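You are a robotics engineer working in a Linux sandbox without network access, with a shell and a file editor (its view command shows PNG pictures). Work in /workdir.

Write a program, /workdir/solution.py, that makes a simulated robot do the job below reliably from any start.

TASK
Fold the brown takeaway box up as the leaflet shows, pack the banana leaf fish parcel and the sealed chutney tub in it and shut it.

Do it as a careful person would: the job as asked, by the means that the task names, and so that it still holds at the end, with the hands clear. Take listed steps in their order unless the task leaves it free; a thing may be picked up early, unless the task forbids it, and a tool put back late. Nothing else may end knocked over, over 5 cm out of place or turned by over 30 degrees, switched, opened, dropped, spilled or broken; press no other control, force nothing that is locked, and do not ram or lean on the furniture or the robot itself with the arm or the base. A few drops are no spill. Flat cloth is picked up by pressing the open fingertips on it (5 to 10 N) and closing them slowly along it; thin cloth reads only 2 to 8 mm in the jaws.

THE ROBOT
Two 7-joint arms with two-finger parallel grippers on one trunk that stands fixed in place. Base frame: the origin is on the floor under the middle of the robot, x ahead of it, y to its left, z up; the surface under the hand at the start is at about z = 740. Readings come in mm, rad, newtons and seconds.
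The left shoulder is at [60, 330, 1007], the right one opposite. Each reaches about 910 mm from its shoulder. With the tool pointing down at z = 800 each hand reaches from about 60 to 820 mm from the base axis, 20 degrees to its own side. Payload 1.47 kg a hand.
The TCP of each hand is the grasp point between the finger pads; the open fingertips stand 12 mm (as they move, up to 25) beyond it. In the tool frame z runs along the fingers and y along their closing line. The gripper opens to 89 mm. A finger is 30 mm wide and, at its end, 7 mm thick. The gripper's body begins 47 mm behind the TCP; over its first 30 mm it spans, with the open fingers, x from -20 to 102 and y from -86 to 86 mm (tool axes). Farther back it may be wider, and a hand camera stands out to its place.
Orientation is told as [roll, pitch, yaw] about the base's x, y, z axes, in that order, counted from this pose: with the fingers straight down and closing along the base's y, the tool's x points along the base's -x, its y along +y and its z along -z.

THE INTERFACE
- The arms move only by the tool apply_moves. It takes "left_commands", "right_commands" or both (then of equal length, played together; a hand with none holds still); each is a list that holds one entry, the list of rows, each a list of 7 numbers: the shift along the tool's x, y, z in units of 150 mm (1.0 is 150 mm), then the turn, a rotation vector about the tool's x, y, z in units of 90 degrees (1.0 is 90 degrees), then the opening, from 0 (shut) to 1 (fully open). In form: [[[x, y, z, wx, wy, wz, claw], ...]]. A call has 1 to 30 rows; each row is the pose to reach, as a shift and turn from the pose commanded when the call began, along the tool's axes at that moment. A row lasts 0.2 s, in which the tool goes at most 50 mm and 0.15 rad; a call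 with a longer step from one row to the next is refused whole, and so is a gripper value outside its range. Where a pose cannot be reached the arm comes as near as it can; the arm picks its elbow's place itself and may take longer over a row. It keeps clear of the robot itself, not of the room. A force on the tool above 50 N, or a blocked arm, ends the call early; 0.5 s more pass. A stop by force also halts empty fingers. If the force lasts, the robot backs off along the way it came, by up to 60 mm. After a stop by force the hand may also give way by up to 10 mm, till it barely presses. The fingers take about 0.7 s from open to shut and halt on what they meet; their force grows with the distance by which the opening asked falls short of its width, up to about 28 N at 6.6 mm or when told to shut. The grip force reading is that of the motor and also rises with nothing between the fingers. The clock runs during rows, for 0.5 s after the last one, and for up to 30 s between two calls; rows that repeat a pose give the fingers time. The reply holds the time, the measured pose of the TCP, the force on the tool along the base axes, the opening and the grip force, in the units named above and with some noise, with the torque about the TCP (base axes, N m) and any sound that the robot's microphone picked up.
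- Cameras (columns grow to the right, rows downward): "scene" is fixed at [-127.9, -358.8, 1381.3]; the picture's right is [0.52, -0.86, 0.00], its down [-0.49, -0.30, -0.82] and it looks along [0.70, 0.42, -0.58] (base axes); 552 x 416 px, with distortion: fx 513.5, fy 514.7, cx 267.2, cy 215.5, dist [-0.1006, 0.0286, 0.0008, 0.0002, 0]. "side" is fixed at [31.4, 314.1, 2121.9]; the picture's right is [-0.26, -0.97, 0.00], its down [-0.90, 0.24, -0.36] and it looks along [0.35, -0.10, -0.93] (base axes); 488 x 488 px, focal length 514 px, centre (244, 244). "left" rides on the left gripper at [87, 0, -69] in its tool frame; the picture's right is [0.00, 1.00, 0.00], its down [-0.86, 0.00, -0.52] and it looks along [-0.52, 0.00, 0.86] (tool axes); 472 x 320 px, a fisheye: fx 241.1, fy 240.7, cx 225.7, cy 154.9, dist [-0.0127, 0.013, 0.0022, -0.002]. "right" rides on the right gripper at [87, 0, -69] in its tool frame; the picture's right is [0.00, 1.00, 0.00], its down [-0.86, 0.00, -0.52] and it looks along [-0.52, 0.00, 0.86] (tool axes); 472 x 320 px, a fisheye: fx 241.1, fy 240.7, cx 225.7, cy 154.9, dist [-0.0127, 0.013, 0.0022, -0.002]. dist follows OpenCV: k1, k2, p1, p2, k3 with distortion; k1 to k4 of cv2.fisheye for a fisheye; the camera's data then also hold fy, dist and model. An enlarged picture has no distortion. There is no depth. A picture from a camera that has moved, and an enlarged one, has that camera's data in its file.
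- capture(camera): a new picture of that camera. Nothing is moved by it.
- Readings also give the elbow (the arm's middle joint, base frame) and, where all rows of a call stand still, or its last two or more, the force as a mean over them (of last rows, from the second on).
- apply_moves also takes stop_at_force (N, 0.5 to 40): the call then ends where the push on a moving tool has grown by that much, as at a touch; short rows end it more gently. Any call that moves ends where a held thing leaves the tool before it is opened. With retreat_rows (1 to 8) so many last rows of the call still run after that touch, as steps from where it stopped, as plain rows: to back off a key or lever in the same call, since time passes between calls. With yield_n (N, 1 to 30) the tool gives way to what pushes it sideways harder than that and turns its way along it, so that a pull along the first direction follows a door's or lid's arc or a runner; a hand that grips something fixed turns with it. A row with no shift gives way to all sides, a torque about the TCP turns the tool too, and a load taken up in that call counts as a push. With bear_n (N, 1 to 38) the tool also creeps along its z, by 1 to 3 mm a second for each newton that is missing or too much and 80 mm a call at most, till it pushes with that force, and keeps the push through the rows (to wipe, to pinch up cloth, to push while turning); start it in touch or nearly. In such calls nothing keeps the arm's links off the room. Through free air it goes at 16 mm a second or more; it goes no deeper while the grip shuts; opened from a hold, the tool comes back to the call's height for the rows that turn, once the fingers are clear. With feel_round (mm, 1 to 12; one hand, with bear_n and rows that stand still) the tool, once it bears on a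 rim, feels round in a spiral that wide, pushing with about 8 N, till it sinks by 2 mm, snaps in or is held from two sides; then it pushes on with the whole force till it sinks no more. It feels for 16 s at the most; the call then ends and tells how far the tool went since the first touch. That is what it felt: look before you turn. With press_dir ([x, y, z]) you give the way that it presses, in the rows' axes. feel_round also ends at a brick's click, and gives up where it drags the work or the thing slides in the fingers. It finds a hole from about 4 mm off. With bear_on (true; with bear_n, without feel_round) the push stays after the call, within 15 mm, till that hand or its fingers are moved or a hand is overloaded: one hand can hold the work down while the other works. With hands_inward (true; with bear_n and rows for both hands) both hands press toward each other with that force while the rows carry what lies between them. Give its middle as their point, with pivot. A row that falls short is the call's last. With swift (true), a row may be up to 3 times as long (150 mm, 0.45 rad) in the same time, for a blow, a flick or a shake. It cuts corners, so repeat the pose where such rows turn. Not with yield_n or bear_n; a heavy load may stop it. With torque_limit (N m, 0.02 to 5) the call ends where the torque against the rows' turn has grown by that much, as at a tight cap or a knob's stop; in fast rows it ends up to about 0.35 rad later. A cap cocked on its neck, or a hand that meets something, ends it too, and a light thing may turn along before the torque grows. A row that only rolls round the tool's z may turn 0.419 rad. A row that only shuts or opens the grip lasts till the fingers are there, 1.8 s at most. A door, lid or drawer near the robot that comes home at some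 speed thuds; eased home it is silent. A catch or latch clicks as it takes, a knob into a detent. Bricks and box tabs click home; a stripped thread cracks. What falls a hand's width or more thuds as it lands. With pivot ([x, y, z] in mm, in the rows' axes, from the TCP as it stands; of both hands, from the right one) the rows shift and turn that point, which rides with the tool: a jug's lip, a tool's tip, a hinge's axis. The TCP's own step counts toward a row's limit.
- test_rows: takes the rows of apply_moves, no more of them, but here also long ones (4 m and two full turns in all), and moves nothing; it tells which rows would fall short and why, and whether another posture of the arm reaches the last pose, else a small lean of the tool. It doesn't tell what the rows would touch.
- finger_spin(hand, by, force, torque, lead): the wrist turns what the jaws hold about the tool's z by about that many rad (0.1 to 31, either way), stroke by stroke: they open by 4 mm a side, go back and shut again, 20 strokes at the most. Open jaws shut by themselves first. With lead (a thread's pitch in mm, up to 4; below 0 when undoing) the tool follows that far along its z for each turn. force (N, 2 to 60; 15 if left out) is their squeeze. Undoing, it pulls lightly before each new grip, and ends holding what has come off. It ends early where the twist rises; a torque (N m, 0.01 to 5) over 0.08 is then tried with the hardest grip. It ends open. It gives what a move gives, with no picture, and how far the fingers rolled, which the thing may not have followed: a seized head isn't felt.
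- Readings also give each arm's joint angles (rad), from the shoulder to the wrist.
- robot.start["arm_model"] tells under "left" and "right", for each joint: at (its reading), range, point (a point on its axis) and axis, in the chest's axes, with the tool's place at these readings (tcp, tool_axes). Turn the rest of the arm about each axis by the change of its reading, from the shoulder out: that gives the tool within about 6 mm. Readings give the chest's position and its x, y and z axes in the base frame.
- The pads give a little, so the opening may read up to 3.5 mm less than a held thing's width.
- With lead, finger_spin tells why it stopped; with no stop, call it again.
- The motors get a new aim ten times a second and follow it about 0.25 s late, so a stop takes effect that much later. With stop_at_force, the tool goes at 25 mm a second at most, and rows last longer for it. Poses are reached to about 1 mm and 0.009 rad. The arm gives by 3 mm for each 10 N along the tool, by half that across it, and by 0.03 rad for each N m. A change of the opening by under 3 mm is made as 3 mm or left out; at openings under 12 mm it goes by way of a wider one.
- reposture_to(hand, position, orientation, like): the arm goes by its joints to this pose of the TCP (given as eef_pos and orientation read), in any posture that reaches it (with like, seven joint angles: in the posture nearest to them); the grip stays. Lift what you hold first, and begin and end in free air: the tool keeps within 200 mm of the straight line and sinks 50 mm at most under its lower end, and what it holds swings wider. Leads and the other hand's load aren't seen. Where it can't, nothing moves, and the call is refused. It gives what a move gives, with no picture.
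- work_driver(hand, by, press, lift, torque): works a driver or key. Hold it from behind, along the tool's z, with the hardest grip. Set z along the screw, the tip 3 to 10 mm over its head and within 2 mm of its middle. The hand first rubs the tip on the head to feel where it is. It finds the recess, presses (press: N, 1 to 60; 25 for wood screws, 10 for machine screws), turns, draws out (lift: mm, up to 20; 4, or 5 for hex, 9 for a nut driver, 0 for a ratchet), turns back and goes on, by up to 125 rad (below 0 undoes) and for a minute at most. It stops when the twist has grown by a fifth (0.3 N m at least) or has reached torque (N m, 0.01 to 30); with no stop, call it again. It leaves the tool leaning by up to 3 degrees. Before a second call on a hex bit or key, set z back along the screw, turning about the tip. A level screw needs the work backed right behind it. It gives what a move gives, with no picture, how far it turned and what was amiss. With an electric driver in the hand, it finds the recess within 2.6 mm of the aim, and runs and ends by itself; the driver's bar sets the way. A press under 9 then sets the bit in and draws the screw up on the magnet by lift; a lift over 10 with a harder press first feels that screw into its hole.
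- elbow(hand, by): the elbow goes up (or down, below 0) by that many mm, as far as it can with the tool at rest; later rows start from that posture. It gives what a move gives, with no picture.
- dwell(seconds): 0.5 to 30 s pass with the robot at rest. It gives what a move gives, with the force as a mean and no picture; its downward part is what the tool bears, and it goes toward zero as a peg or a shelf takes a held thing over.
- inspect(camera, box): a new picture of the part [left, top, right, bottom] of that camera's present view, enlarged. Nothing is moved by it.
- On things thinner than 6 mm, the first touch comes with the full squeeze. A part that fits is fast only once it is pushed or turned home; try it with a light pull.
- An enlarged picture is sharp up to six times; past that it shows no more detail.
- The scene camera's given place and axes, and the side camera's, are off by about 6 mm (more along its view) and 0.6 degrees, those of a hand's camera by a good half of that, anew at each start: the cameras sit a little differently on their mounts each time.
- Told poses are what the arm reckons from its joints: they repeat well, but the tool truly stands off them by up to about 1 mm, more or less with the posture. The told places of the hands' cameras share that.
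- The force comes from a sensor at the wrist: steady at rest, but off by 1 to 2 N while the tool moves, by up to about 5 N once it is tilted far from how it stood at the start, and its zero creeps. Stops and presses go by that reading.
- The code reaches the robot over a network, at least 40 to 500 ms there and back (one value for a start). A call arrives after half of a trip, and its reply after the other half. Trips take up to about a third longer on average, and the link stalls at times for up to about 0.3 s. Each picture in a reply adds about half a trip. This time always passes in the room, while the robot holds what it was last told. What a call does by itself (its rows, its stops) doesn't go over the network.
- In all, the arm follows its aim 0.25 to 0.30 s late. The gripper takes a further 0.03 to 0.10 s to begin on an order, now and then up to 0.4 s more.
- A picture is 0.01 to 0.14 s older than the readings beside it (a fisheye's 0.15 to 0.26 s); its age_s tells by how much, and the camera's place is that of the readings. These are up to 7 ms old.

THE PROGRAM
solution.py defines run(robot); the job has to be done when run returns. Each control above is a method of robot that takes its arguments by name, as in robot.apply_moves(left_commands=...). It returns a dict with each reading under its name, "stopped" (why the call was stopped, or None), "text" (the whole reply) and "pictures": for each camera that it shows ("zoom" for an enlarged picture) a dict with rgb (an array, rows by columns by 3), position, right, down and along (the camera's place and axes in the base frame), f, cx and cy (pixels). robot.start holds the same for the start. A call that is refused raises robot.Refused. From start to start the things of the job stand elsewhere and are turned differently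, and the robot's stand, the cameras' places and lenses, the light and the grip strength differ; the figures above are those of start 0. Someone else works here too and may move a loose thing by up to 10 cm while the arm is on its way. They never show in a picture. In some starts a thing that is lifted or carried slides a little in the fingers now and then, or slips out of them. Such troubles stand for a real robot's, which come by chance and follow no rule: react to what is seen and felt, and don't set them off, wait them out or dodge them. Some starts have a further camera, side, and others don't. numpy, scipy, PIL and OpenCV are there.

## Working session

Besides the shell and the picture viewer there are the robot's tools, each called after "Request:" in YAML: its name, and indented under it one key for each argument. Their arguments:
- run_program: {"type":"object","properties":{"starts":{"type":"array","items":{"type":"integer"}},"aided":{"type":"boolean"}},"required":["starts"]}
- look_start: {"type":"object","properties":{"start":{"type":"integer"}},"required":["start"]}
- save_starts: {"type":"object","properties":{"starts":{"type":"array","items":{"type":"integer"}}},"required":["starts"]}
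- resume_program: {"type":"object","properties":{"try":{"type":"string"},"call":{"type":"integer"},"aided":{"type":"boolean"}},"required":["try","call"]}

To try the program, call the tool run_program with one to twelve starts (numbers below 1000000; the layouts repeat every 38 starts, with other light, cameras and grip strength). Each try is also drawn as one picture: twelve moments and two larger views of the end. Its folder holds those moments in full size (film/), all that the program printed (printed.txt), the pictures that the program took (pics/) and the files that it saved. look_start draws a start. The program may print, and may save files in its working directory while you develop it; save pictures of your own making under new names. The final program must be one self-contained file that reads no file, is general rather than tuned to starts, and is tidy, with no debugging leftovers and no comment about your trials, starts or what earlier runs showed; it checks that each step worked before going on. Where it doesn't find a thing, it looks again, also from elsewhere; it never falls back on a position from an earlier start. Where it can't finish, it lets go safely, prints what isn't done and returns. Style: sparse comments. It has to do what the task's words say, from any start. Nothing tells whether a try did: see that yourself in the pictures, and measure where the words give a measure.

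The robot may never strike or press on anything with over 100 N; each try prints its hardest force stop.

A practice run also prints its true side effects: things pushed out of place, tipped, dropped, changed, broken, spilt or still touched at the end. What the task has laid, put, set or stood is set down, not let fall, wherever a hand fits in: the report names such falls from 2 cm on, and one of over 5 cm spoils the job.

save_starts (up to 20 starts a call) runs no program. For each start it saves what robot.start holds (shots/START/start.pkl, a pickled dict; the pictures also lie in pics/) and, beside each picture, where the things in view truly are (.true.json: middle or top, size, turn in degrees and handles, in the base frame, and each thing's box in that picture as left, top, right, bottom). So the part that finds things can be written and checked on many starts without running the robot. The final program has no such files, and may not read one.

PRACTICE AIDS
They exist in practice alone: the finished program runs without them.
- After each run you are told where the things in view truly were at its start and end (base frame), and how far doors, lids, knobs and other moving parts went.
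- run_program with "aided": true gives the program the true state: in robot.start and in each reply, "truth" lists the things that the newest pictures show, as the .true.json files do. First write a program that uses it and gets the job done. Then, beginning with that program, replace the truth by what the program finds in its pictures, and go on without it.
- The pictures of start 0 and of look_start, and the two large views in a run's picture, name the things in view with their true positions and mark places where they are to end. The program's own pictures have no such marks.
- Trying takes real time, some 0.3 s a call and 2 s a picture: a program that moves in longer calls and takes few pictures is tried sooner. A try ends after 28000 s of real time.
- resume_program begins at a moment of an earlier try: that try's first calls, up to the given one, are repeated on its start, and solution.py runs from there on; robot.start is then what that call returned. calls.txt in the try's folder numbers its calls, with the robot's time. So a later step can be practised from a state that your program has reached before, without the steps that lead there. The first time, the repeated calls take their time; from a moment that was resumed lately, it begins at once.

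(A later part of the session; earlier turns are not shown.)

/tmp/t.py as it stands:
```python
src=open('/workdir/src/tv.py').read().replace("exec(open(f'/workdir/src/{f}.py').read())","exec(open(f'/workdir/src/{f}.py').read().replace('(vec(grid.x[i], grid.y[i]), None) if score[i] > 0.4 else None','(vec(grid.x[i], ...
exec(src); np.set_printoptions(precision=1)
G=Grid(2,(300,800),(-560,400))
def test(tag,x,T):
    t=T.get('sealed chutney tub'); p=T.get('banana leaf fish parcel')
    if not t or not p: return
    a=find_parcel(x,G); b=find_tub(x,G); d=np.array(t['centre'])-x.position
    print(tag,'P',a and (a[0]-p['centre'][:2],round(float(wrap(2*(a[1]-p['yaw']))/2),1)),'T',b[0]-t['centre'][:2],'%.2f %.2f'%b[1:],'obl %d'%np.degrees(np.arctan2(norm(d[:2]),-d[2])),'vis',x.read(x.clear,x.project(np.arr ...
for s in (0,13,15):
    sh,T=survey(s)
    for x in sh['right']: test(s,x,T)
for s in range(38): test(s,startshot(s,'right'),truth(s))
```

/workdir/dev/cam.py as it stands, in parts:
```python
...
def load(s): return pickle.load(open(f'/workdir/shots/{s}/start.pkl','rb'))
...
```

```bash
cd /workdir/dev; for f in e10 e12 e14 e15 e27 e28; do echo "#### $f"; cat $f.py; done; cat lib1.py | head -150
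```

```text
#### e10
def floor(b,h,x,y,st,**kw):
    b.do(h,[b.tip(x,y,z,st,**kw) for z in (6,3,1.5,0,-1,-2,-2)])
    z0=b.B.T@(b.pose(h)[0]-b.tip(x,y,0,st,**kw)[0]); print('   z0 %.1f'%z0[2],b.F(h)); return z0[2]
def drag2(b,h,x,y,st,w,c,yaw,n):
    b.do(h,b.over(h,x,y,st,w=w)+[b.tip(x,y,6,st,w),b.tip(x,y,2,st,w)])
    p,R=b.cmd[h]; D=rz(yaw-b.yaw); c=A(*c,740)
    b.do(h,[(p,)]*7+[(c+D@(p-b.c),D@R),(None,)],step=8,astep=.05,bear_n=n); b.sync(h); print('drag',b.F(h),b.last[h+'_width'],b.pose(h)[0]-p)
    b.do(h,[(b.pose(h)[0]+A(0,0,35),)]); b.sync(h); b.locate()
def run(robot):
    k={860:0,72:1,695:2}[int(robot.start['pictures']['scene']['position'][0])]
    end=(157,150,165)[k]
    b=Bot(robot); b.locate(); W=b.W
    b.posture('left',W(-100,0,160),b.Rt(270)); b.posture('right',W(170,0,160),b.Rt(-270))
    drag2(b,'left',0,20,270,(60,0,85)[k],(440,131),-85,(20,20,10)[k])
    drag2(b,'left',0,20,270,(60,0,85)[k],(440,131),-90,(20,20,10)[k])
    b.go(left=b.over('left',-65,0,270,40),right=b.over('right',170,0,-270)+[b.tip(170,0,15,-270)])
    b.hold('left',-65,0,270)
    side(b,'right',1,-270,end,wait=10)
    b.go(left=b.unhold()); b.locate()
    b.go(left=b.over('left',-170,0,270)+[b.tip(-170,0,15,270)],right=b.over('right',62,0,-270))
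    b.hold('right',62,0,-270)
    side(b,'left',-1,270,end,wait=10); b.pic()
    ear(b,'left',-1,-1,270); b.pic(); ear(b,'left',-1,1,270)
    b.go(right=b.unhold()); b.locate()
    b.go(left=b.over('left',-65,20,270),right=b.over('right',130,-60,-270))
    b.hold('left',-65,20,270,22)
    ear(b,'right',1,1,-270); ear(b,'right',1,-1,-270)
    b.go(left=b.unhold()); b.pic(); b.locate()
#### e12
def run(robot):
    b=Bot(robot); b.locate(); b.holder=('left',b.pose('left')[0]); b.go(left=b.unhold())
    b.go(left=b.over('left',-130,-130,270),right=b.over('right',62,0,-270))
    b.hold('right',62,0,-270)
    ear(b,'left',-1,-1,270,a=50); ear(b,'left',-1,1,270,a=50); reset(b,'left',-1,270)
    b.go(right=b.unhold()); b.locate()
    b.go(left=b.over('left',-70,55,270,120),right=b.over('right',100,-150,-270,120))
    b.turn('right',0)
    b.go(left=b.over('left',-35,50,270,40),right=b.over('right',15,-216,0))
    b.hold('left',-35,50,270,tx=-15)
    crank(b,'right',15)
#### e14
def clamp(b,h,X):
    def N(y,z,w,t): return pair(b,h,X,A(y,z),A(y+w*cd(t),z+w*sd(t)))
    def play(wps,**kw):
        for k in range(3):
            r=b.do(h,wps,**kw)
            if not r['stopped']: break
            wps=wps[-1:]
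    p=N(-132,26,86,26); b.do(h,[(p[0]+A(0,0,70),p[1],p[2]),p])
    b.do(h,[N(-112,32,86,27),N(-89,40,86,28),N(-89,40,86,28),N(-89,40,48,28),N(-89,40,48,28),N(-89,40,48,28)],step=10); b.rep(h,'up')
    for seg in ([(-89,34,48,20),(-89,26,47,14)],[(-88.5,20,43,9),(-88,14,35,2)],[(-88,9,27,-2)]*2):
        play([N(*k) for k in seg],step=4,astep=.05); b.rep(h,(seg[-1],b.last[h+'_grip_force']))
    for t in (-2,2,6,10,10,5,0,0):
        w=b.last[h+'_width']; p=N(-88,9,w,t)
        play([(p[0],p[1],0)]*5,step=4,astep=.03); b.rep(h,(t,b.last[h+'_grip_force'])); b.pic(p=(0,-80,30),half=110)
        assert norm(b.F(h))<30
    b.do(h,[b.tip(X,-83,12,OUT[h],88)]*5); b.pic(p=(0,-90,50),half=130)
def run(robot):
    b=Bot(robot); b.locate(); b.holder=('left',b.pose('left')[0]); h='right'
    b.do('right',[b.tip(40,-200,130,0)]); b.turn('right',-270)
    clamp(b,h,20)
#### e15
def run(robot):
    b=Bot(robot); b.locate(); b.holder=('left',b.pose('left')[0]); h='right'
    b.do(h,[b.tip(20,-83,90,-270,88),b.tip(20,-80,70,-270,0),b.tip(20,-80,70,-270,0),b.tip(20,-80,58,-270,0)]); b.pic(p=(50,-80,20),half=60)
    for z in (53,50,46,42):
        r=b.do(h,[b.tip(20,-80,z,-270,0)]*3,step=2); b.rep(h,z); b.pic(p=(50,-80,20),half=60)
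    print(r['text'],list(r))
    b.do(h,[b.tip(20,-80,100,-270,0)]); b.pic(p=(50,-80,20),half=60)
#### e27
def run(robot):
    b=Bot(robot); b.locate()
    b.do('left',b.over('left',-15,362,180))
    b.do('right',b.over('right',25,175,-270))
    hold(b,'right',25,175,-270,(0,-5))
    fold(b,'left',(-15,299.3),(0,1),41.2,180,100,wait=4)
    b.go(right=unhold(b)); b.locate()
    b.go(left=b.over('left',-55,232,270),right=b.over('right',158,232,-270))
    hold(b,'left',-55,232,270,(-5,0))
    fold(b,'right',(94.4,232),(1,0),41.8,-270,157)
    b.go(left=unhold(b)); b.locate()
    g='right'; st=-270
    b.do(g,b.over(g,55,-83,st,w=40)+[b.tip(55,-83,20,st,40)]); p=b.tip(55,-83,20,st,9)
    b.do(g,[(p[0],p[1],0)]*4)
    swing(b,'left')
    b.c=A(400,110,740); b.yaw=-90; b.B=rz(-90); p=b.tip(55,-83,20,st,9)
    b.go(left=b.over('left',-10,290,180,200),right=[(p[0],p[1],0)],step=15)
    b.do(g,[b.tip(55,-83,20,st,30)]*3+[b.tip(55,-83,100,st,30)]); b.locate()
    pack(b,g,'banana leaf fish parcel',-32,10,76,(54,45))
    pack(b,g,'sealed chutney tub',52,10,76,(54,46))
    b.locate()
#### e28
def run(robot):
    b=Bot(robot); b.locate(); g='right'; h='left'; X=0; st=180
    def S(y,z): return b.tip(0,y,z,-270,0,tx=15)
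    def P(th): return b.tip(X,86.6+212*cd(th)+1.45*sd(th)+16,212*sd(th)-18,st)
    def Q(d,r=140): return b.tip(X,86.6-r*sd(d)+1.45*cd(d)+16,51.45+r*cd(d)+1.45*sd(d),st)
    b.go(right=[S(-110,90),S(-100,30),S(-95.5,30)],left=[b.tip(X,290,115,st)],step=25)
    b.do(h,[P(t) for t in (38,42,46,50,55,60,65,70,75,80,85,90)]+[Q(d) for d in (4,8,12,16,20,24,28,32,36,40)]); b.rep(h,40); b.rep(g,40); b.pic(p=(0,50,100),half=220)
    b.do(g,[S(-135,58)],step=20)
    b.do(h,[Q(44),Q(48),Q(52),Q(56),Q(60,120),Q(62,100),Q(64,75),Q(66,50),Q(70,50)],step=12); b.rep(h,70); b.pic(p=(0,0,50),half=160)
    for y in (-100,-90,-81):
        b.do(g,[S(y,58)]*2,step=5); b.rep(g,y); b.rep(h,y); b.pic(p=(0,-60,60),half=120)
    for d in (75,80,84):
        b.do(h,[Q(d,50)]*2,step=2); b.rep(h,d); b.rep(g,d); b.pic(p=(0,-60,60),half=120)
        assert norm(b.F(h))<20
    b.do(g,[S(-110,58),b.tip(100,-140,100,-270)],step=20)
    b.do(h,[Q(84,50),Q(82,90),Q(82,135)],step=10); b.rep(h,82); b.pic(p=(0,0,50),half=160)
    for seg in ((85,87),(89,),(90.5,)):
        r=b.do(h,[Q(d,135) for d in seg]+[Q(seg[-1],135)]*2,step=3); b.rep(h,seg[-1]); b.pic(p=(0,0,50),half=160)
        if norm(b.F(h))>15: break
    b.note(b.r.dwell(seconds=8))
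    b.do(h,[b.tip(X,-32,60,st),b.tip(X,-32,70,st)],step=3); b.pic(p=(0,0,50),half=160)
    b.do(h,[b.tip(X,-32,200,st)]); b.pic(p=(0,0,50),half=160)
    b.note(b.r.dwell(seconds=20)); b.pic(p=(0,0,50),half=160)
import numpy as np, cv2, time, re
from scipy.spatial.transform import Rotation as Rot
np.set_printoptions(precision=1,suppress=True,linewidth=200)
R0=np.diag([-1.,1.,-1.]); HANDS=('left','right'); SG={'left':-1,'right':1}; OUT={'left':270,'right':-270}
def rv(v): return Rot.from_rotvec(v).as_matrix()
def rx(d): return rv([np.radians(d),0,0])
def ry(d): return rv([0,np.radians(d),0])
def rz(d): return rv([0,0,np.radians(d)])
def logr(R): return Rot.from_matrix(R).as_rotvec()
def A(*v): return np.array(v,float)
def sd(a): return np.sin(np.radians(a))
def cd(a): return np.cos(np.radians(a))
norm=np.linalg.norm; I=np.interp
def tipz(w): return -30.04+np.sqrt(55**2-(35.465-(88.8-w)/2)**2)
class Arm:
    def __init__(s,m,chest):
        s.q0=np.array(m['at']); s.lo,s.hi=np.array(m['range']).T
        s.pt=np.array(m['point'])+chest; s.ax=np.array(m['axis'],float); s.ax/=np.linalg.norm(s.ax,axis=1)[:,None]
        s.p=np.array(m['tcp'])+chest; u,_,v=np.linalg.svd(np.array(m['tool_axes']).T); s.R=u@v
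    def fk(s,q):
        R=np.eye(3); t=np.zeros(3); P=[];Z=[]
        for i in range(7):
            p=R@s.pt[i]+t; z=R@s.ax[i]; P.append(p); Z.append(z)
            Q=rv(z*(q[i]-s.q0[i])); R=Q@R; t=Q@(t-p)+p
        p=R@s.p+t; P=np.array(P); Z=np.array(Z)
        return p,R@s.R,np.vstack([np.cross(Z,p-P).T,Z.T]),P
    def ik(s,p,R,q,j3=0.):
        q=np.array(q,float); q[2]=j3; free=[0,1,3,4,5,6]
        for _ in range(80):
            a,B,J,_=s.fk(q); e=np.r_[(p-a)/300,logr(R@B.T)]
            if np.abs(e).max()<1e-4: return q
            J=J[:,free]; J[:3]/=300
            d=np.linalg.solve(J.T@J+1e-3*np.eye(6),J.T@e); q[free]+=d/max(1,np.abs(d).max()/.3)
        return None
class Short(Exception): pass
class Bot:
    def __init__(s,robot):
        s.r=robot; s.last=robot.start; s.cmd={}; s.grip={}; s.truth={}; s.holder=None
        s.note(robot.start)
        if 'left_eef_pos' not in robot.start: s.note(robot.dwell(seconds=.5))
        for h in HANDS:
            s.sync(h); s.grip[h]=min(1.,s.last[h+'_width']/88.8)
            if s.grip[h]<.03: s.grip[h]=0.
    def note(s,r):
        if 'left_eef_pos' in r: s.last=r
        for t in r.get('truth') or []: s.truth[t['name'].replace('brown takeaway box ','')]=t
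        return r
    def pose(s,h): return np.array(s.last[h+'_eef_pos']),Rot.from_euler('xyz',s.last[h+'_orientation']).as_matrix()@R0
    def force(s,h): return np.array(s.last[h+'_ft_force'])
    def sync(s,h):
        p,R=s.pose(h); f=s.force(h); s.cmd[h]=(p-.55*f*(norm(f)>4),R)
    def path(s,h,wps,step,astep):
        p,R=s.cmd[h]; g=s.grip[h]; out=[]
        for w in wps:
            q=p if w[0] is None else np.array(w[0],float); Q=R if len(w)<2 or w[1] is None else w[1]; k=g if len(w)<3 or w[2] is None else w[2]
            d=logr(R.T@Q); n=max(1,int(np.ceil(max(norm(q-p)/step,norm(d)/astep)-1e-9)))
            for i in range(1,n+1): out.append((p+(q-p)*i/n,R@rv(d*i/n),k))
            p,R,g=q,Q,k
        return out
    def go(s,left=None,right=None,step=40,astep=0.13,**kw):
        P={h:s.path(h,w,step,astep) for h,w in (('left',left),('right',right)) if w}
        n=max(map(len,P.values()))
        for h in P: P[h]+= [P[h][-1]]*(n-len(P[h]))
        for i in range(0,n,30):
            a={}
            for h in P:
                p,R=s.cmd[h]
                a[h+'_commands']=[[[*map(float,R.T@(q-p)/150),*map(float,logr(R.T@Q)/(np.pi/2)),float(g)] for q,Q,g in P[h][i:i+30]]]
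            r=s.note(s.r.apply_moves(**a,**kw))
            for h in P:
                q,Q,g=P[h][i:i+30][-1]; s.cmd[h]=(q,Q); s.grip[h]=g
            extra=[l for l in r['text'].split('\n') if not re.match(r'(left|right)_|time|chest|(left|right) joints allow|stops so far',l) and 'changed by as much' not in l]
            if extra: print('  !!',extra)
            short='out of reach' in r['text']
            for h in HANDS:
                if r['stopped'] or (short and h in P) or (norm(s.force(h))<2 and norm(s.cmd[h][0]-s.pose(h)[0])>2.5):
                    if not r['stopped'] and not short: print('  resync',h,s.cmd[h][0]-s.pose(h)[0])
                    s.sync(h)
            if short: print(r['left_joint angles'],r['right_joint angles']); raise Short()
            if r['stopped']: break
        return r
    def do(s,h,wps,**kw): return s.go(**{h:wps},**kw)
    def posture(s,h,p,R,j3=0.):
        arm=Arm(s.r.start['arm_model'][h],A(0,0,1007)); sg=-SG[h]
        j1=-sg*np.arctan2(p[1]-sg*330,p[0]-60)
        q=arm.ik(p,R,[j1,.2,0,2.,0,.8,0],j3); q[6]=(q[6]+np.pi)%(2*np.pi)-np.pi
        s.note(s.r.reposture_to(hand=h,position=[*map(float,p)],orientation=[*map(float,Rot.from_matrix(R@R0).as_euler('xyz'))],like=[*map(float,q)]))
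        s.sync(h)
    # box frame
    def W(s,x,y,z): return s.c+s.B@A(x,y,z)
    def Rt(s,st,tx=0,ty=0): return s.B@rx(tx)@ry(ty)@rz(90+st)@R0
    def tip(s,x,y,z,st,w=0,tx=0,ty=0,off=(0,0)):
        R=s.Rt(st,tx,ty); return (s.W(x,y,z)-R[:,2]*tipz(w)-s.B@rx(tx)@ry(ty)@A(*off,0),R,w/88.8)
    def at(s,h):
        p,R=s.pose(h); return s.B.T@(p+R[:,2]*tipz(s.last[h+'_width'])-s.c)-s.shift()
    def shift(s):
        if not s.holder: return np.zeros(3)
        d=s.B.T@(s.pose(s.holder[0])[0]-s.holder[1]); d[2]=0; return d
    def F(s,h): return s.B.T@s.force(h)
    def stalk(s,h):
        x=s.B.T@s.cmd[h][1][:,0]; a=np.degrees(np.arctan2(x[0],-x[1]))
        return (a+45)%360-45 if h=='left' else (a-45)%360-315
    def over(s,h,x,y,st,z=90,w=0):
        p=s.cmd[h][0]; a=s.stalk(h); q=s.tip(x,y,z,st,w)[0]; p=A(p[0],p[1],max(p[2],q[2])); n=int(abs(st-a)//60)+1
        return [(p,)]+[(p+(q-p)*i/n,s.Rt(a+(st-a)*i/n),w/88.8) for i in range(1,n+1)]
    def turn(s,h,st):
        p,R=s.cmd[h]; a=s.stalk(h); n=int(abs(st-a)//60)+1
        s.do(h,[(p,s.Rt(a+(st-a)*i/n)) for i in range(1,n+1)],astep=.4 if abs(R[2,2]+1)<1e-4 else .13)
    def hold(s,h,x,y,st,f=26,w=0,tx=0,ty=0):
        z=3+6*abs(sd(tx))+15*abs(sd(ty))
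        p=s.tip(x,y,z,st,w,tx,ty)[0]; u=A(60,-330*SG[h],p[2])-p; u/=norm(u)
        s.do(h,[s.tip(x,y,z+5,st,w,tx,ty)]); p0=s.pose(h)[0]
        q=p+0.22*f*u-A(0,0,.45*f)
        s.do(h,[(p,),(q,),(q,)],step=5)
        k=f/max(s.force(h)[2],f/1.8)
        if k>1.1: q=p+(q-p)*k; s.do(h,[(q,),(q,)],step=5)
        d=s.pose(h)[0]-p0; d[2]=0; s.c=s.c+d; s.holder=(h,s.pose(h)[0]); print('hold',h,d[:2],s.F(h))
    def drag(s,h,x,y,dx,dy,st):
        s.do(h,s.over(h,x,y,st)+[s.tip(x,y,6,st),s.tip(x,y,1,st)])
        p0=s.pose(h)[0]; p=s.cmd[h][0]
        s.do(h,[(p,)]*7+[(p+s.B@A(dx,dy,0),),(None,)],step=10,bear_n=10); s.sync(h)
        d=s.pose(h)[0]-p0; d[2]=0; s.c=s.c+d; print('drag',d,s.F(h))
        s.do(h,[(s.pose(h)[0]+A(0,0,25),)]); s.sync(h)
    def unhold(s,z=90):
        h=s.holder[0]; s.c=s.c+s.B@s.shift(); s.holder=None; p=s.pose(h)[0]
        return [((s.cmd[h][0]+p)/2,),(p+A(0,0,1),),(p+A(0,0,8),),(p+A(0,0,z),)]
    # dev
    def rep(s,h,tag): print('  ',tag,'t=%.0f'%s.last['time'],s.at(h),'F',s.F(h),'w',s.last[h+'_width'],'shift',s.shift()[:2])
    def pang(s,r):
        T={t['name'].replace('brown takeaway box ',''):t for t in r.get('truth') or []}
        b=T.get('brown takeaway box')
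        print('   ',b and '%d,%d,%d y%d t%d'%(*b['centre'],b['yaw'],b['tilt']),' '.join(sorted('%s=%d'%(''.join(w[0] for w in n.split()).upper(),t['now']) for n,t in T.items() if abs(t.get('now',0))>=1)))
    def zoom(s,cam,p,half=60):
        if not hasattr(s,'cams'): s.cams={}
        if cam not in s.cams: s.cams[cam]=s.r.start['pictures'].get(cam) or s.r.capture(camera=cam)['pictures'][cam]
        c=s.cams[cam]
        d=np.array(p)-c['position']; z=d@c['along']; u=c['cx']+c['f']*(d@c['right'])/z; v=c['cy']+c['f']*(d@c['down'])/z
        k=half*c['f']/z
        H,W=c['rgb'].shape[:2]
        return s.note(s.r.inspect(camera=cam,box=[int(max(0,u-k)),int(max(0,v-k*.75)),int(min(W,u+k)),int(min(H,v+k*.75))]))
    def pic(s,cam='scene',p=(0,0,30),half=190): s.pang(s.zoom(cam,s.W(*p),half))
    def locate(s):
        r=s.note(s.r.capture(camera='side')); s.pang(r)
        T_=s.truth; b=T_['brown takeaway box']; yaw=b['yaw']
        for n,k in (('lid',0),('back wall',0),('front wall',180)):
            if n in T_:
                a=T_[n]['axis']; y=np.degrees(np.arctan2(a[1],a[0]))+k; yaw=yaw+((y-yaw+180)%360-180); break
        s.c=A(b['centre'][0],b['centre'][1],740); s.yaw=yaw; s.B=rz(yaw)
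        if s.holder: s.holder=(s.holder[0],s.pose(s.holder[0])[0])
```

```bash
cd /workdir; sed -i 's/mask = np.zeros(self.light.shape, np.uint8)/mask = np.zeros(self.camera["rgb"].shape[:2], np.uint8)/' src/vision.py; sed -i "s/self.camera\[\"rgb\"\]/self.camera['rgb']/" src/vision.py; python3 /tmp/t.py
```

```text
0 P (array([-6.3, -0.5]), -0.9) T [-6. -5.] 0.66 0.43 obl 30 vis 1.0
0 P (array([ 2.2, -5.7]), -1.5) T [ 4. -5.] 0.68 0.38 obl 23 vis 1.0
13 P (array([-7.5,  3.3]), 0.5) T [-104.   10.] 0.48 0.44 obl 34 vis 1.0
13 P (array([-4.7, -5.8]), 0.3) T [-4. -2.] 0.65 0.48 obl 36 vis 1.0
15 P (array([ 0. , -4.9]), 1.1) T [ 1. -4.] 0.95 0.40 obl 28 vis 1.0
15 P (array([2.6, 1.1]), -0.4) T [5. 0.] 0.56 0.47 obl 12 vis 1.0
0 P (array([-4.9, -1.5]), -0.4) T [-4. -3.] 0.85 0.44 obl 36 vis 1.0
1 P (array([-3.1, -2.6]), -0.1) T [-8. -1.] 0.58 0.46 obl 19 vis 1.0
2 P (array([-2.1,  1.5]), 0.0) T [-2.  4.] 0.76 0.44 obl 31 vis 1.0
3 P (array([-4.4, -1.5]), 0.6) T [-3.  0.] 0.64 0.41 obl 32 vis 1.0
4 P (array([-2.3,  0.8]), -0.3) T [13. 96.] 0.53 0.39 obl 11 vis 1.0
5 P (array([ 2. , -3.4]), -0.2) T [ 3. -2.] 0.88 0.46 obl 36 vis 1.0
6 P (array([-0.2, -3.5]), 1.8) T [ 0. -4.] 0.61 0.46 obl 13 vis 1.0
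7 P (array([-3.1,  3.3]), 0.2) T [-3.  0.] 0.68 0.36 obl 27 vis 1.0
8 P (array([-0.7,  4.4]), -0.0) T [-3.  3.] 0.73 0.38 obl 25 vis 1.0
9 P (array([-1.1, -0.2]), 0.7) T [-1.  0.] 0.74 0.36 obl 34 vis 1.0
10 P (array([-6.5, -3.3]), 0.4) T [-7. -1.] 0.61 0.41 obl 19 vis 1.0
11 P (array([-6., -3.]), 1.0) T [-6. -4.] 0.65 0.36 obl 31 vis 1.0
12 P (array([-5.4, -4.6]), 0.4) T [-7. -2.] 0.92 0.40 obl 40 vis 1.0
13 P None T [ 142. -444.] 0.27 0.23 obl 63 vis 1.0
14 P (array([-7.5,  2.7]), 0.4) T [-4.  2.] 0.65 0.40 obl 26 vis 1.0
15 P None T [ 1. -6.] 0.84 0.45 obl 13 vis 1.0
16 P (array([3.4, 2.5]), -1.2) T [63. 73.] 0.60 0.38 obl 11 vis 1.0
17 P (array([-3.1, -2.7]), -5.6) T [ 5. -3.] 0.52 0.48 obl 19 vis 1.0
18 P (array([-4.9,  2.7]), -1.0) T [-4.  3.] 0.75 0.34 obl 29 vis 1.0
19 P (array([-1.2,  0.1]), -0.3) T [0. 2.] 0.80 0.41 obl 17 vis 1.0
20 P None T [-2. -1.] 0.74 0.38 obl 18 vis 1.0
21 P (array([-0.8,  9. ]), -2.1) T [-1.  7.] 0.88 0.34 obl 47 vis 1.0
22 P None T [ 1. -1.] 0.63 0.55 obl 11 vis 1.0
23 P (array([ 0.7, -0.1]), -0.1) T [-36.  86.] 0.59 0.56 obl 23 vis 1.0
24 P (array([-1.2, -0.1]), 0.3) T [-4. -1.] 0.52 0.34 obl 22 vis 1.0
25 P (array([-3.1, -0.4]), -1.1) T [-6.  1.] 0.59 0.51 obl 15 vis 1.0
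26 P None T [ 252. -217.] 0.35 0.34 obl 37 vis 0.0
27 P (array([-3. , -6.6]), -2.4) T [-10. 161.] 0.33 0.33 obl 54 vis 1.0
28 P (array([4.2, 5.6]), 1.0) T [279. 428.] 0.43 0.41 obl 6 vis 1.0
29 P (array([-4.7,  1.8]), -1.0) T [-6. -2.] 0.68 0.47 obl 25 vis 1.0
30 P (array([-1.3, -0.2]), 0.0) T [ 1. -2.] 0.52 0.52 obl 28 vis 1.0
31 P (array([ 0.5, -6.4]), 1.0) T [ 3. -6.] 0.61 0.41 obl 24 vis 1.0
32 P (array([-2.5, -7. ]), 0.3) T [-3. -3.] 0.57 0.36 obl 9 vis 1.0
33 P (array([ 2.1, -1.8]), 0.3) T [ 4. -1.] 0.74 0.47 obl 26 vis 1.0
34 P (array([-1.4,  2.6]), 1.0) T [-3.  0.] 0.82 0.55 obl 15 vis 1.0
35 P (array([-2.4, -3.5]), -1.2) T [-1. -4.] 0.87 0.49 obl 6 vis 1.0
36 P (array([ 2.5, -1.5]), 4.0) T [-47.  60.] 0.44 0.44 obl 13 vis 1.0
37 P (array([-3.6, -0.5]), 0.2) T [-3.  1.] 0.76 0.44 obl 21 vis 1.0
```

View /workdir/start0/pics/000_side.png

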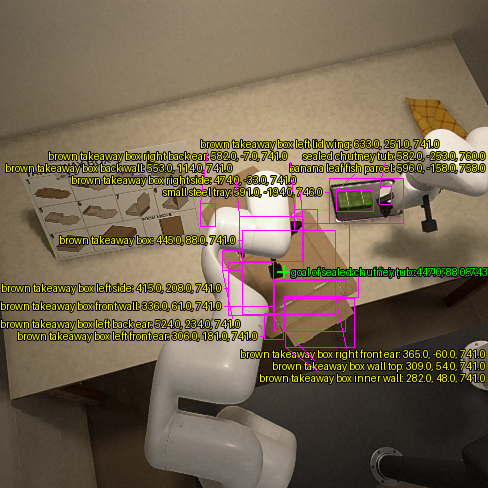

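View /workdir/start0/pics/000_right.png

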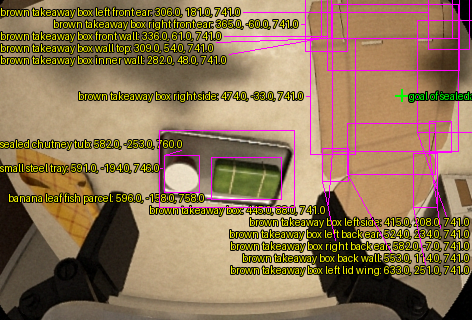

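```bash
cd /workdir; nproc; free -g | head -2; ls runs | tail -20; cat dev/cam.py; python3 - <<'E'
import pickle
m=pickle.load(open('src/maps.pkl','rb')); print(type(m),len(m)); x=m[0]; print(type(x), [ (type(v), getattr(v,'shape',v)) for v in (x if not isinstance(x,dict) else x.values())])
E
cat runs/051_start28/printed.txt | head -50; ls runs/051_start28
```

```text
2
               total        used        free      shared  buff/cache   available
Mem:               3           0           3           0           0           3
035_start28
036_start28
037_start28
038_start28
039_start28
040_start28
041_start28
042_start28
043_start28
044_start28
045_start28
046_start28
047_start28
048_start28
049_start28
050_start28
051_start28
052_start0
052_start13
052_start15
import numpy as np, cv2, pickle, json
def project(c,P):
    d=np.asarray(P,float)-np.asarray(c['position']); z=d@np.asarray(c['along']); z=np.where(z>1e-3,z,np.nan)
    x=d@np.asarray(c['right'])/z; y=d@np.asarray(c['down'])/z
    m=c.get('model'); r2=x*x+y*y
    if m=='fisheye':
        k=c['dist']; r=np.sqrt(r2)+1e-12; t=np.arctan(r); t2=t*t
        s=t*(1+t2*(k[0]+t2*(k[1]+t2*(k[2]+t2*k[3]))))/r; x,y=x*s,y*s
    elif m:
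        k1,k2,p1,p2,k3=c['dist']; s=1+r2*(k1+r2*(k2+r2*k3))
        x,y=x*s+2*p1*x*y+p2*(r2+2*x*x),y*s+p1*(r2+2*y*y)+2*p2*x*y
        x=np.where(r2<1.2,x,np.nan)
    return np.stack([c['cx']+c['f']*x,c['cy']+c.get('fy',c['f'])*y],-1)
def topview(c,x0=150,x1=1150,y0=-650,y1=800,res=3.,z=741):
    xs=np.arange(x1,x0,-res); ys=np.arange(y1,y0,-res)
    X,Y=np.meshgrid(xs,ys,indexing='ij'); uv=np.nan_to_num(project(c,np.stack([X,Y,X*0+z],-1)),nan=-9).astype(np.float32)
    return cv2.remap(c['rgb'],uv[...,0],uv[...,1],cv2.INTER_LINEAR)
def load(s): return pickle.load(open(f'/workdir/shots/{s}/start.pkl','rb'))
def truth(s):
    T={}
    for c in ['scene','left','side','right']:
        try: d=json.load(open(f'/workdir/shots/{s}/pics/000_{c}.true.json'))
        except: continue
        for t in d['things']: T.setdefault(t['name'],t)
    return T
<class 'dict'> 38
<class 'tuple'> [(<class 'numpy.ndarray'>, (3,)), (<class 'numpy.int64'>, ()), (<class 'numpy.ndarray'>, (250, 338)), (<class 'numpy.ndarray'>, (250, 338))]
    400,111,741 y-90 t0 BW=38 FW=89 IW=92 L=-2 LBE=85 LF=57 LLW=88 LS=89 RBE=85 RLW=95 RS=89 WT=87
   40 t=565 [  0.2  14.2 159. ] F [-0.3  1.3  0.1] w 0.0 shift [0. 0.]
   40 t=565 [  1.  -96.2  28.8] F [-0.3 -0.1 -0.5] w 0.0 shift [0. 0.]
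    403,111,741 y-90 t0 BW=90 FW=89 IW=92 L=39 LBE=90 LF=57 LLW=88 LS=89 RBE=90 RLW=95 RS=89 WT=87
   70 t=571 [ 0.3 58.  70.7] F [0.  1.4 1.8] w 0.0 shift [0. 0.]
    403,111,741 y-90 t0 BW=90 FW=89 IW=92 L=69 LBE=90 LF=57 LLW=88 LS=89 RBE=90 RLW=95 RS=89 WT=87
   -100 t=573 [   0.7 -101.    57.1] F [ 0.8 -1.1 -0.8] w 0.0 shift [0. 0.]
   -100 t=573 [ 0.1 57.6 71.1] F [-0.3  1.8  2.9] w 0.0 shift [0. 0.]
    402,111,741 y-90 t0 BW=90 FW=89 IW=92 L=68 LBE=89 LF=66 LLW=88 RBE=89 RFE=89 RLW=95 RS=89 WT=87
   -90 t=575 [  0.5 -91.1  56.7] F [-0.2 -2.2 -1.4] w 0.0 shift [0. 0.]
   -90 t=575 [ 0.1 58.8 72.8] F [-0.9  2.6  5.8] w 0.0 shift [0. 0.]
    402,111,741 y-90 t0 BW=89 FW=89 IW=92 L=66 LBE=89 LF=81 LLW=88 RBE=89 RFE=89 RLW=95 RS=89 WT=87
   -81 t=576 [  0.3 -82.3  57. ] F [-0.6 -2.5 -1.8] w 0.0 shift [0. 0.]
   -81 t=576 [ 0.1 59.8 74. ] F [-1.2  3.1  7.5] w 0.0 shift [0. 0.]
    402,111,741 y-90 t0 BW=89 FW=89 IW=92 L=65 LBE=89 LF=93 LLW=88 RBE=89 RFE=89 RLW=95 RS=89 WT=87
   75 t=578 [ 0.4 60.  73.4] F [-2.1  2.9 14.1] w 0.0 shift [0. 0.]
   75 t=578 [  0.7 -82.8  55.8] F [-0.6 -2.7 -3.3] w 0.0 shift [0. 0.]
    402,110,741 y-90 t0 BW=88 FW=89 IW=92 L=67 LBE=89 LF=92 LLW=88 RBE=89 RFE=89 RLW=95 RS=89 WT=87
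   80 t=580 [ 0.6 57.  65.4] F [0.  3.  6.9] w 0.0 shift [0. 0.]
   80 t=580 [  0.4 -82.5  57. ] F [-0.  -2.7 -1.7] w 0.0 shift [0. 0.]
    402,110,741 y-90 t0 BW=89 FW=89 IW=92 L=76 LBE=89 LF=99 LLW=88 RBE=89 RFE=89 RLW=95 RS=89 WT=87
   84 t=581 [ 0.4 57.4 63.1] F [0.3 4.1 8.5] w 0.0 shift [0. 0.]
   84 t=581 [  0.7 -83.1  56.6] F [ 0.1 -4.  -2.4] w 0.0 shift [0. 0.]
    402,110,741 y-90 t0 BW=88 FW=89 IW=92 L=79 LBE=89 LF=95 LLW=88 LS=89 RBE=89 RFE=89 RLW=95 WT=87
   82 t=587 [  0.4 -30.2  70.6] F [-0.6  0.4 -0.8] w 0.0 shift [0. 0.]
    400,110,741 y-90 t0 BW=87 FW=89 IW=92 L=87 LBE=89 LF=90 LLW=88 LS=89 RBE=89 RLW=95 RS=89 WT=87
   87 t=589 [  0.1 -31.5  59.1] F [-0.3  0.3  0. ] w 0.0 shift [0. 0.]
    400,110,741 y-90 t0 BW=87 FW=89 IW=92 L=90 LBE=89 LF=89 LLW=88 LS=89 RBE=89 RLW=94 RS=89 WT=87
   89 t=591 [  0.3 -31.8  55.2] F [-0.3  0.5  0.4] w 0.0 shift [0. 0.]
    400,110,741 y-90 t0 BW=87 FW=89 IW=92 L=91 LBE=89 LF=87 LLW=88 LS=89 RBE=89 RLW=94 RS=89 WT=87
   90.5 t=593 [  0.4 -31.4  51.4] F [-0.2  0.2  0.7] w 0.0 shift [0. 0.]
    400,110,741 y-90 t0 BW=87 FW=89 IW=92 L=93 LBE=89 LF=86 LLW=88 LS=89 RBE=89 RLW=94 RS=89 WT=87
    400,110,741 y-90 t0 BW=87 FW=89 IW=92 L=93 LBE=89 LF=86 LLW=88 LS=89 RBE=89 RLW=94 RS=89 WT=87
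    400,110,741 y-90 t0 BW=87 FW=89 IW=92 L=93 LBE=89 LF=86 LLW=88 LS=89 RLW=94 RS=89 WT=87
    400,110,741 y-90 t0 BW=87 FW=89 IW=92 L=93 LBE=89 LF=86 LLW=88 LS=89 RLW=94 RS=89 WT=87
calls.txt
film
film.png
pics
printed.txt
solution.py
```

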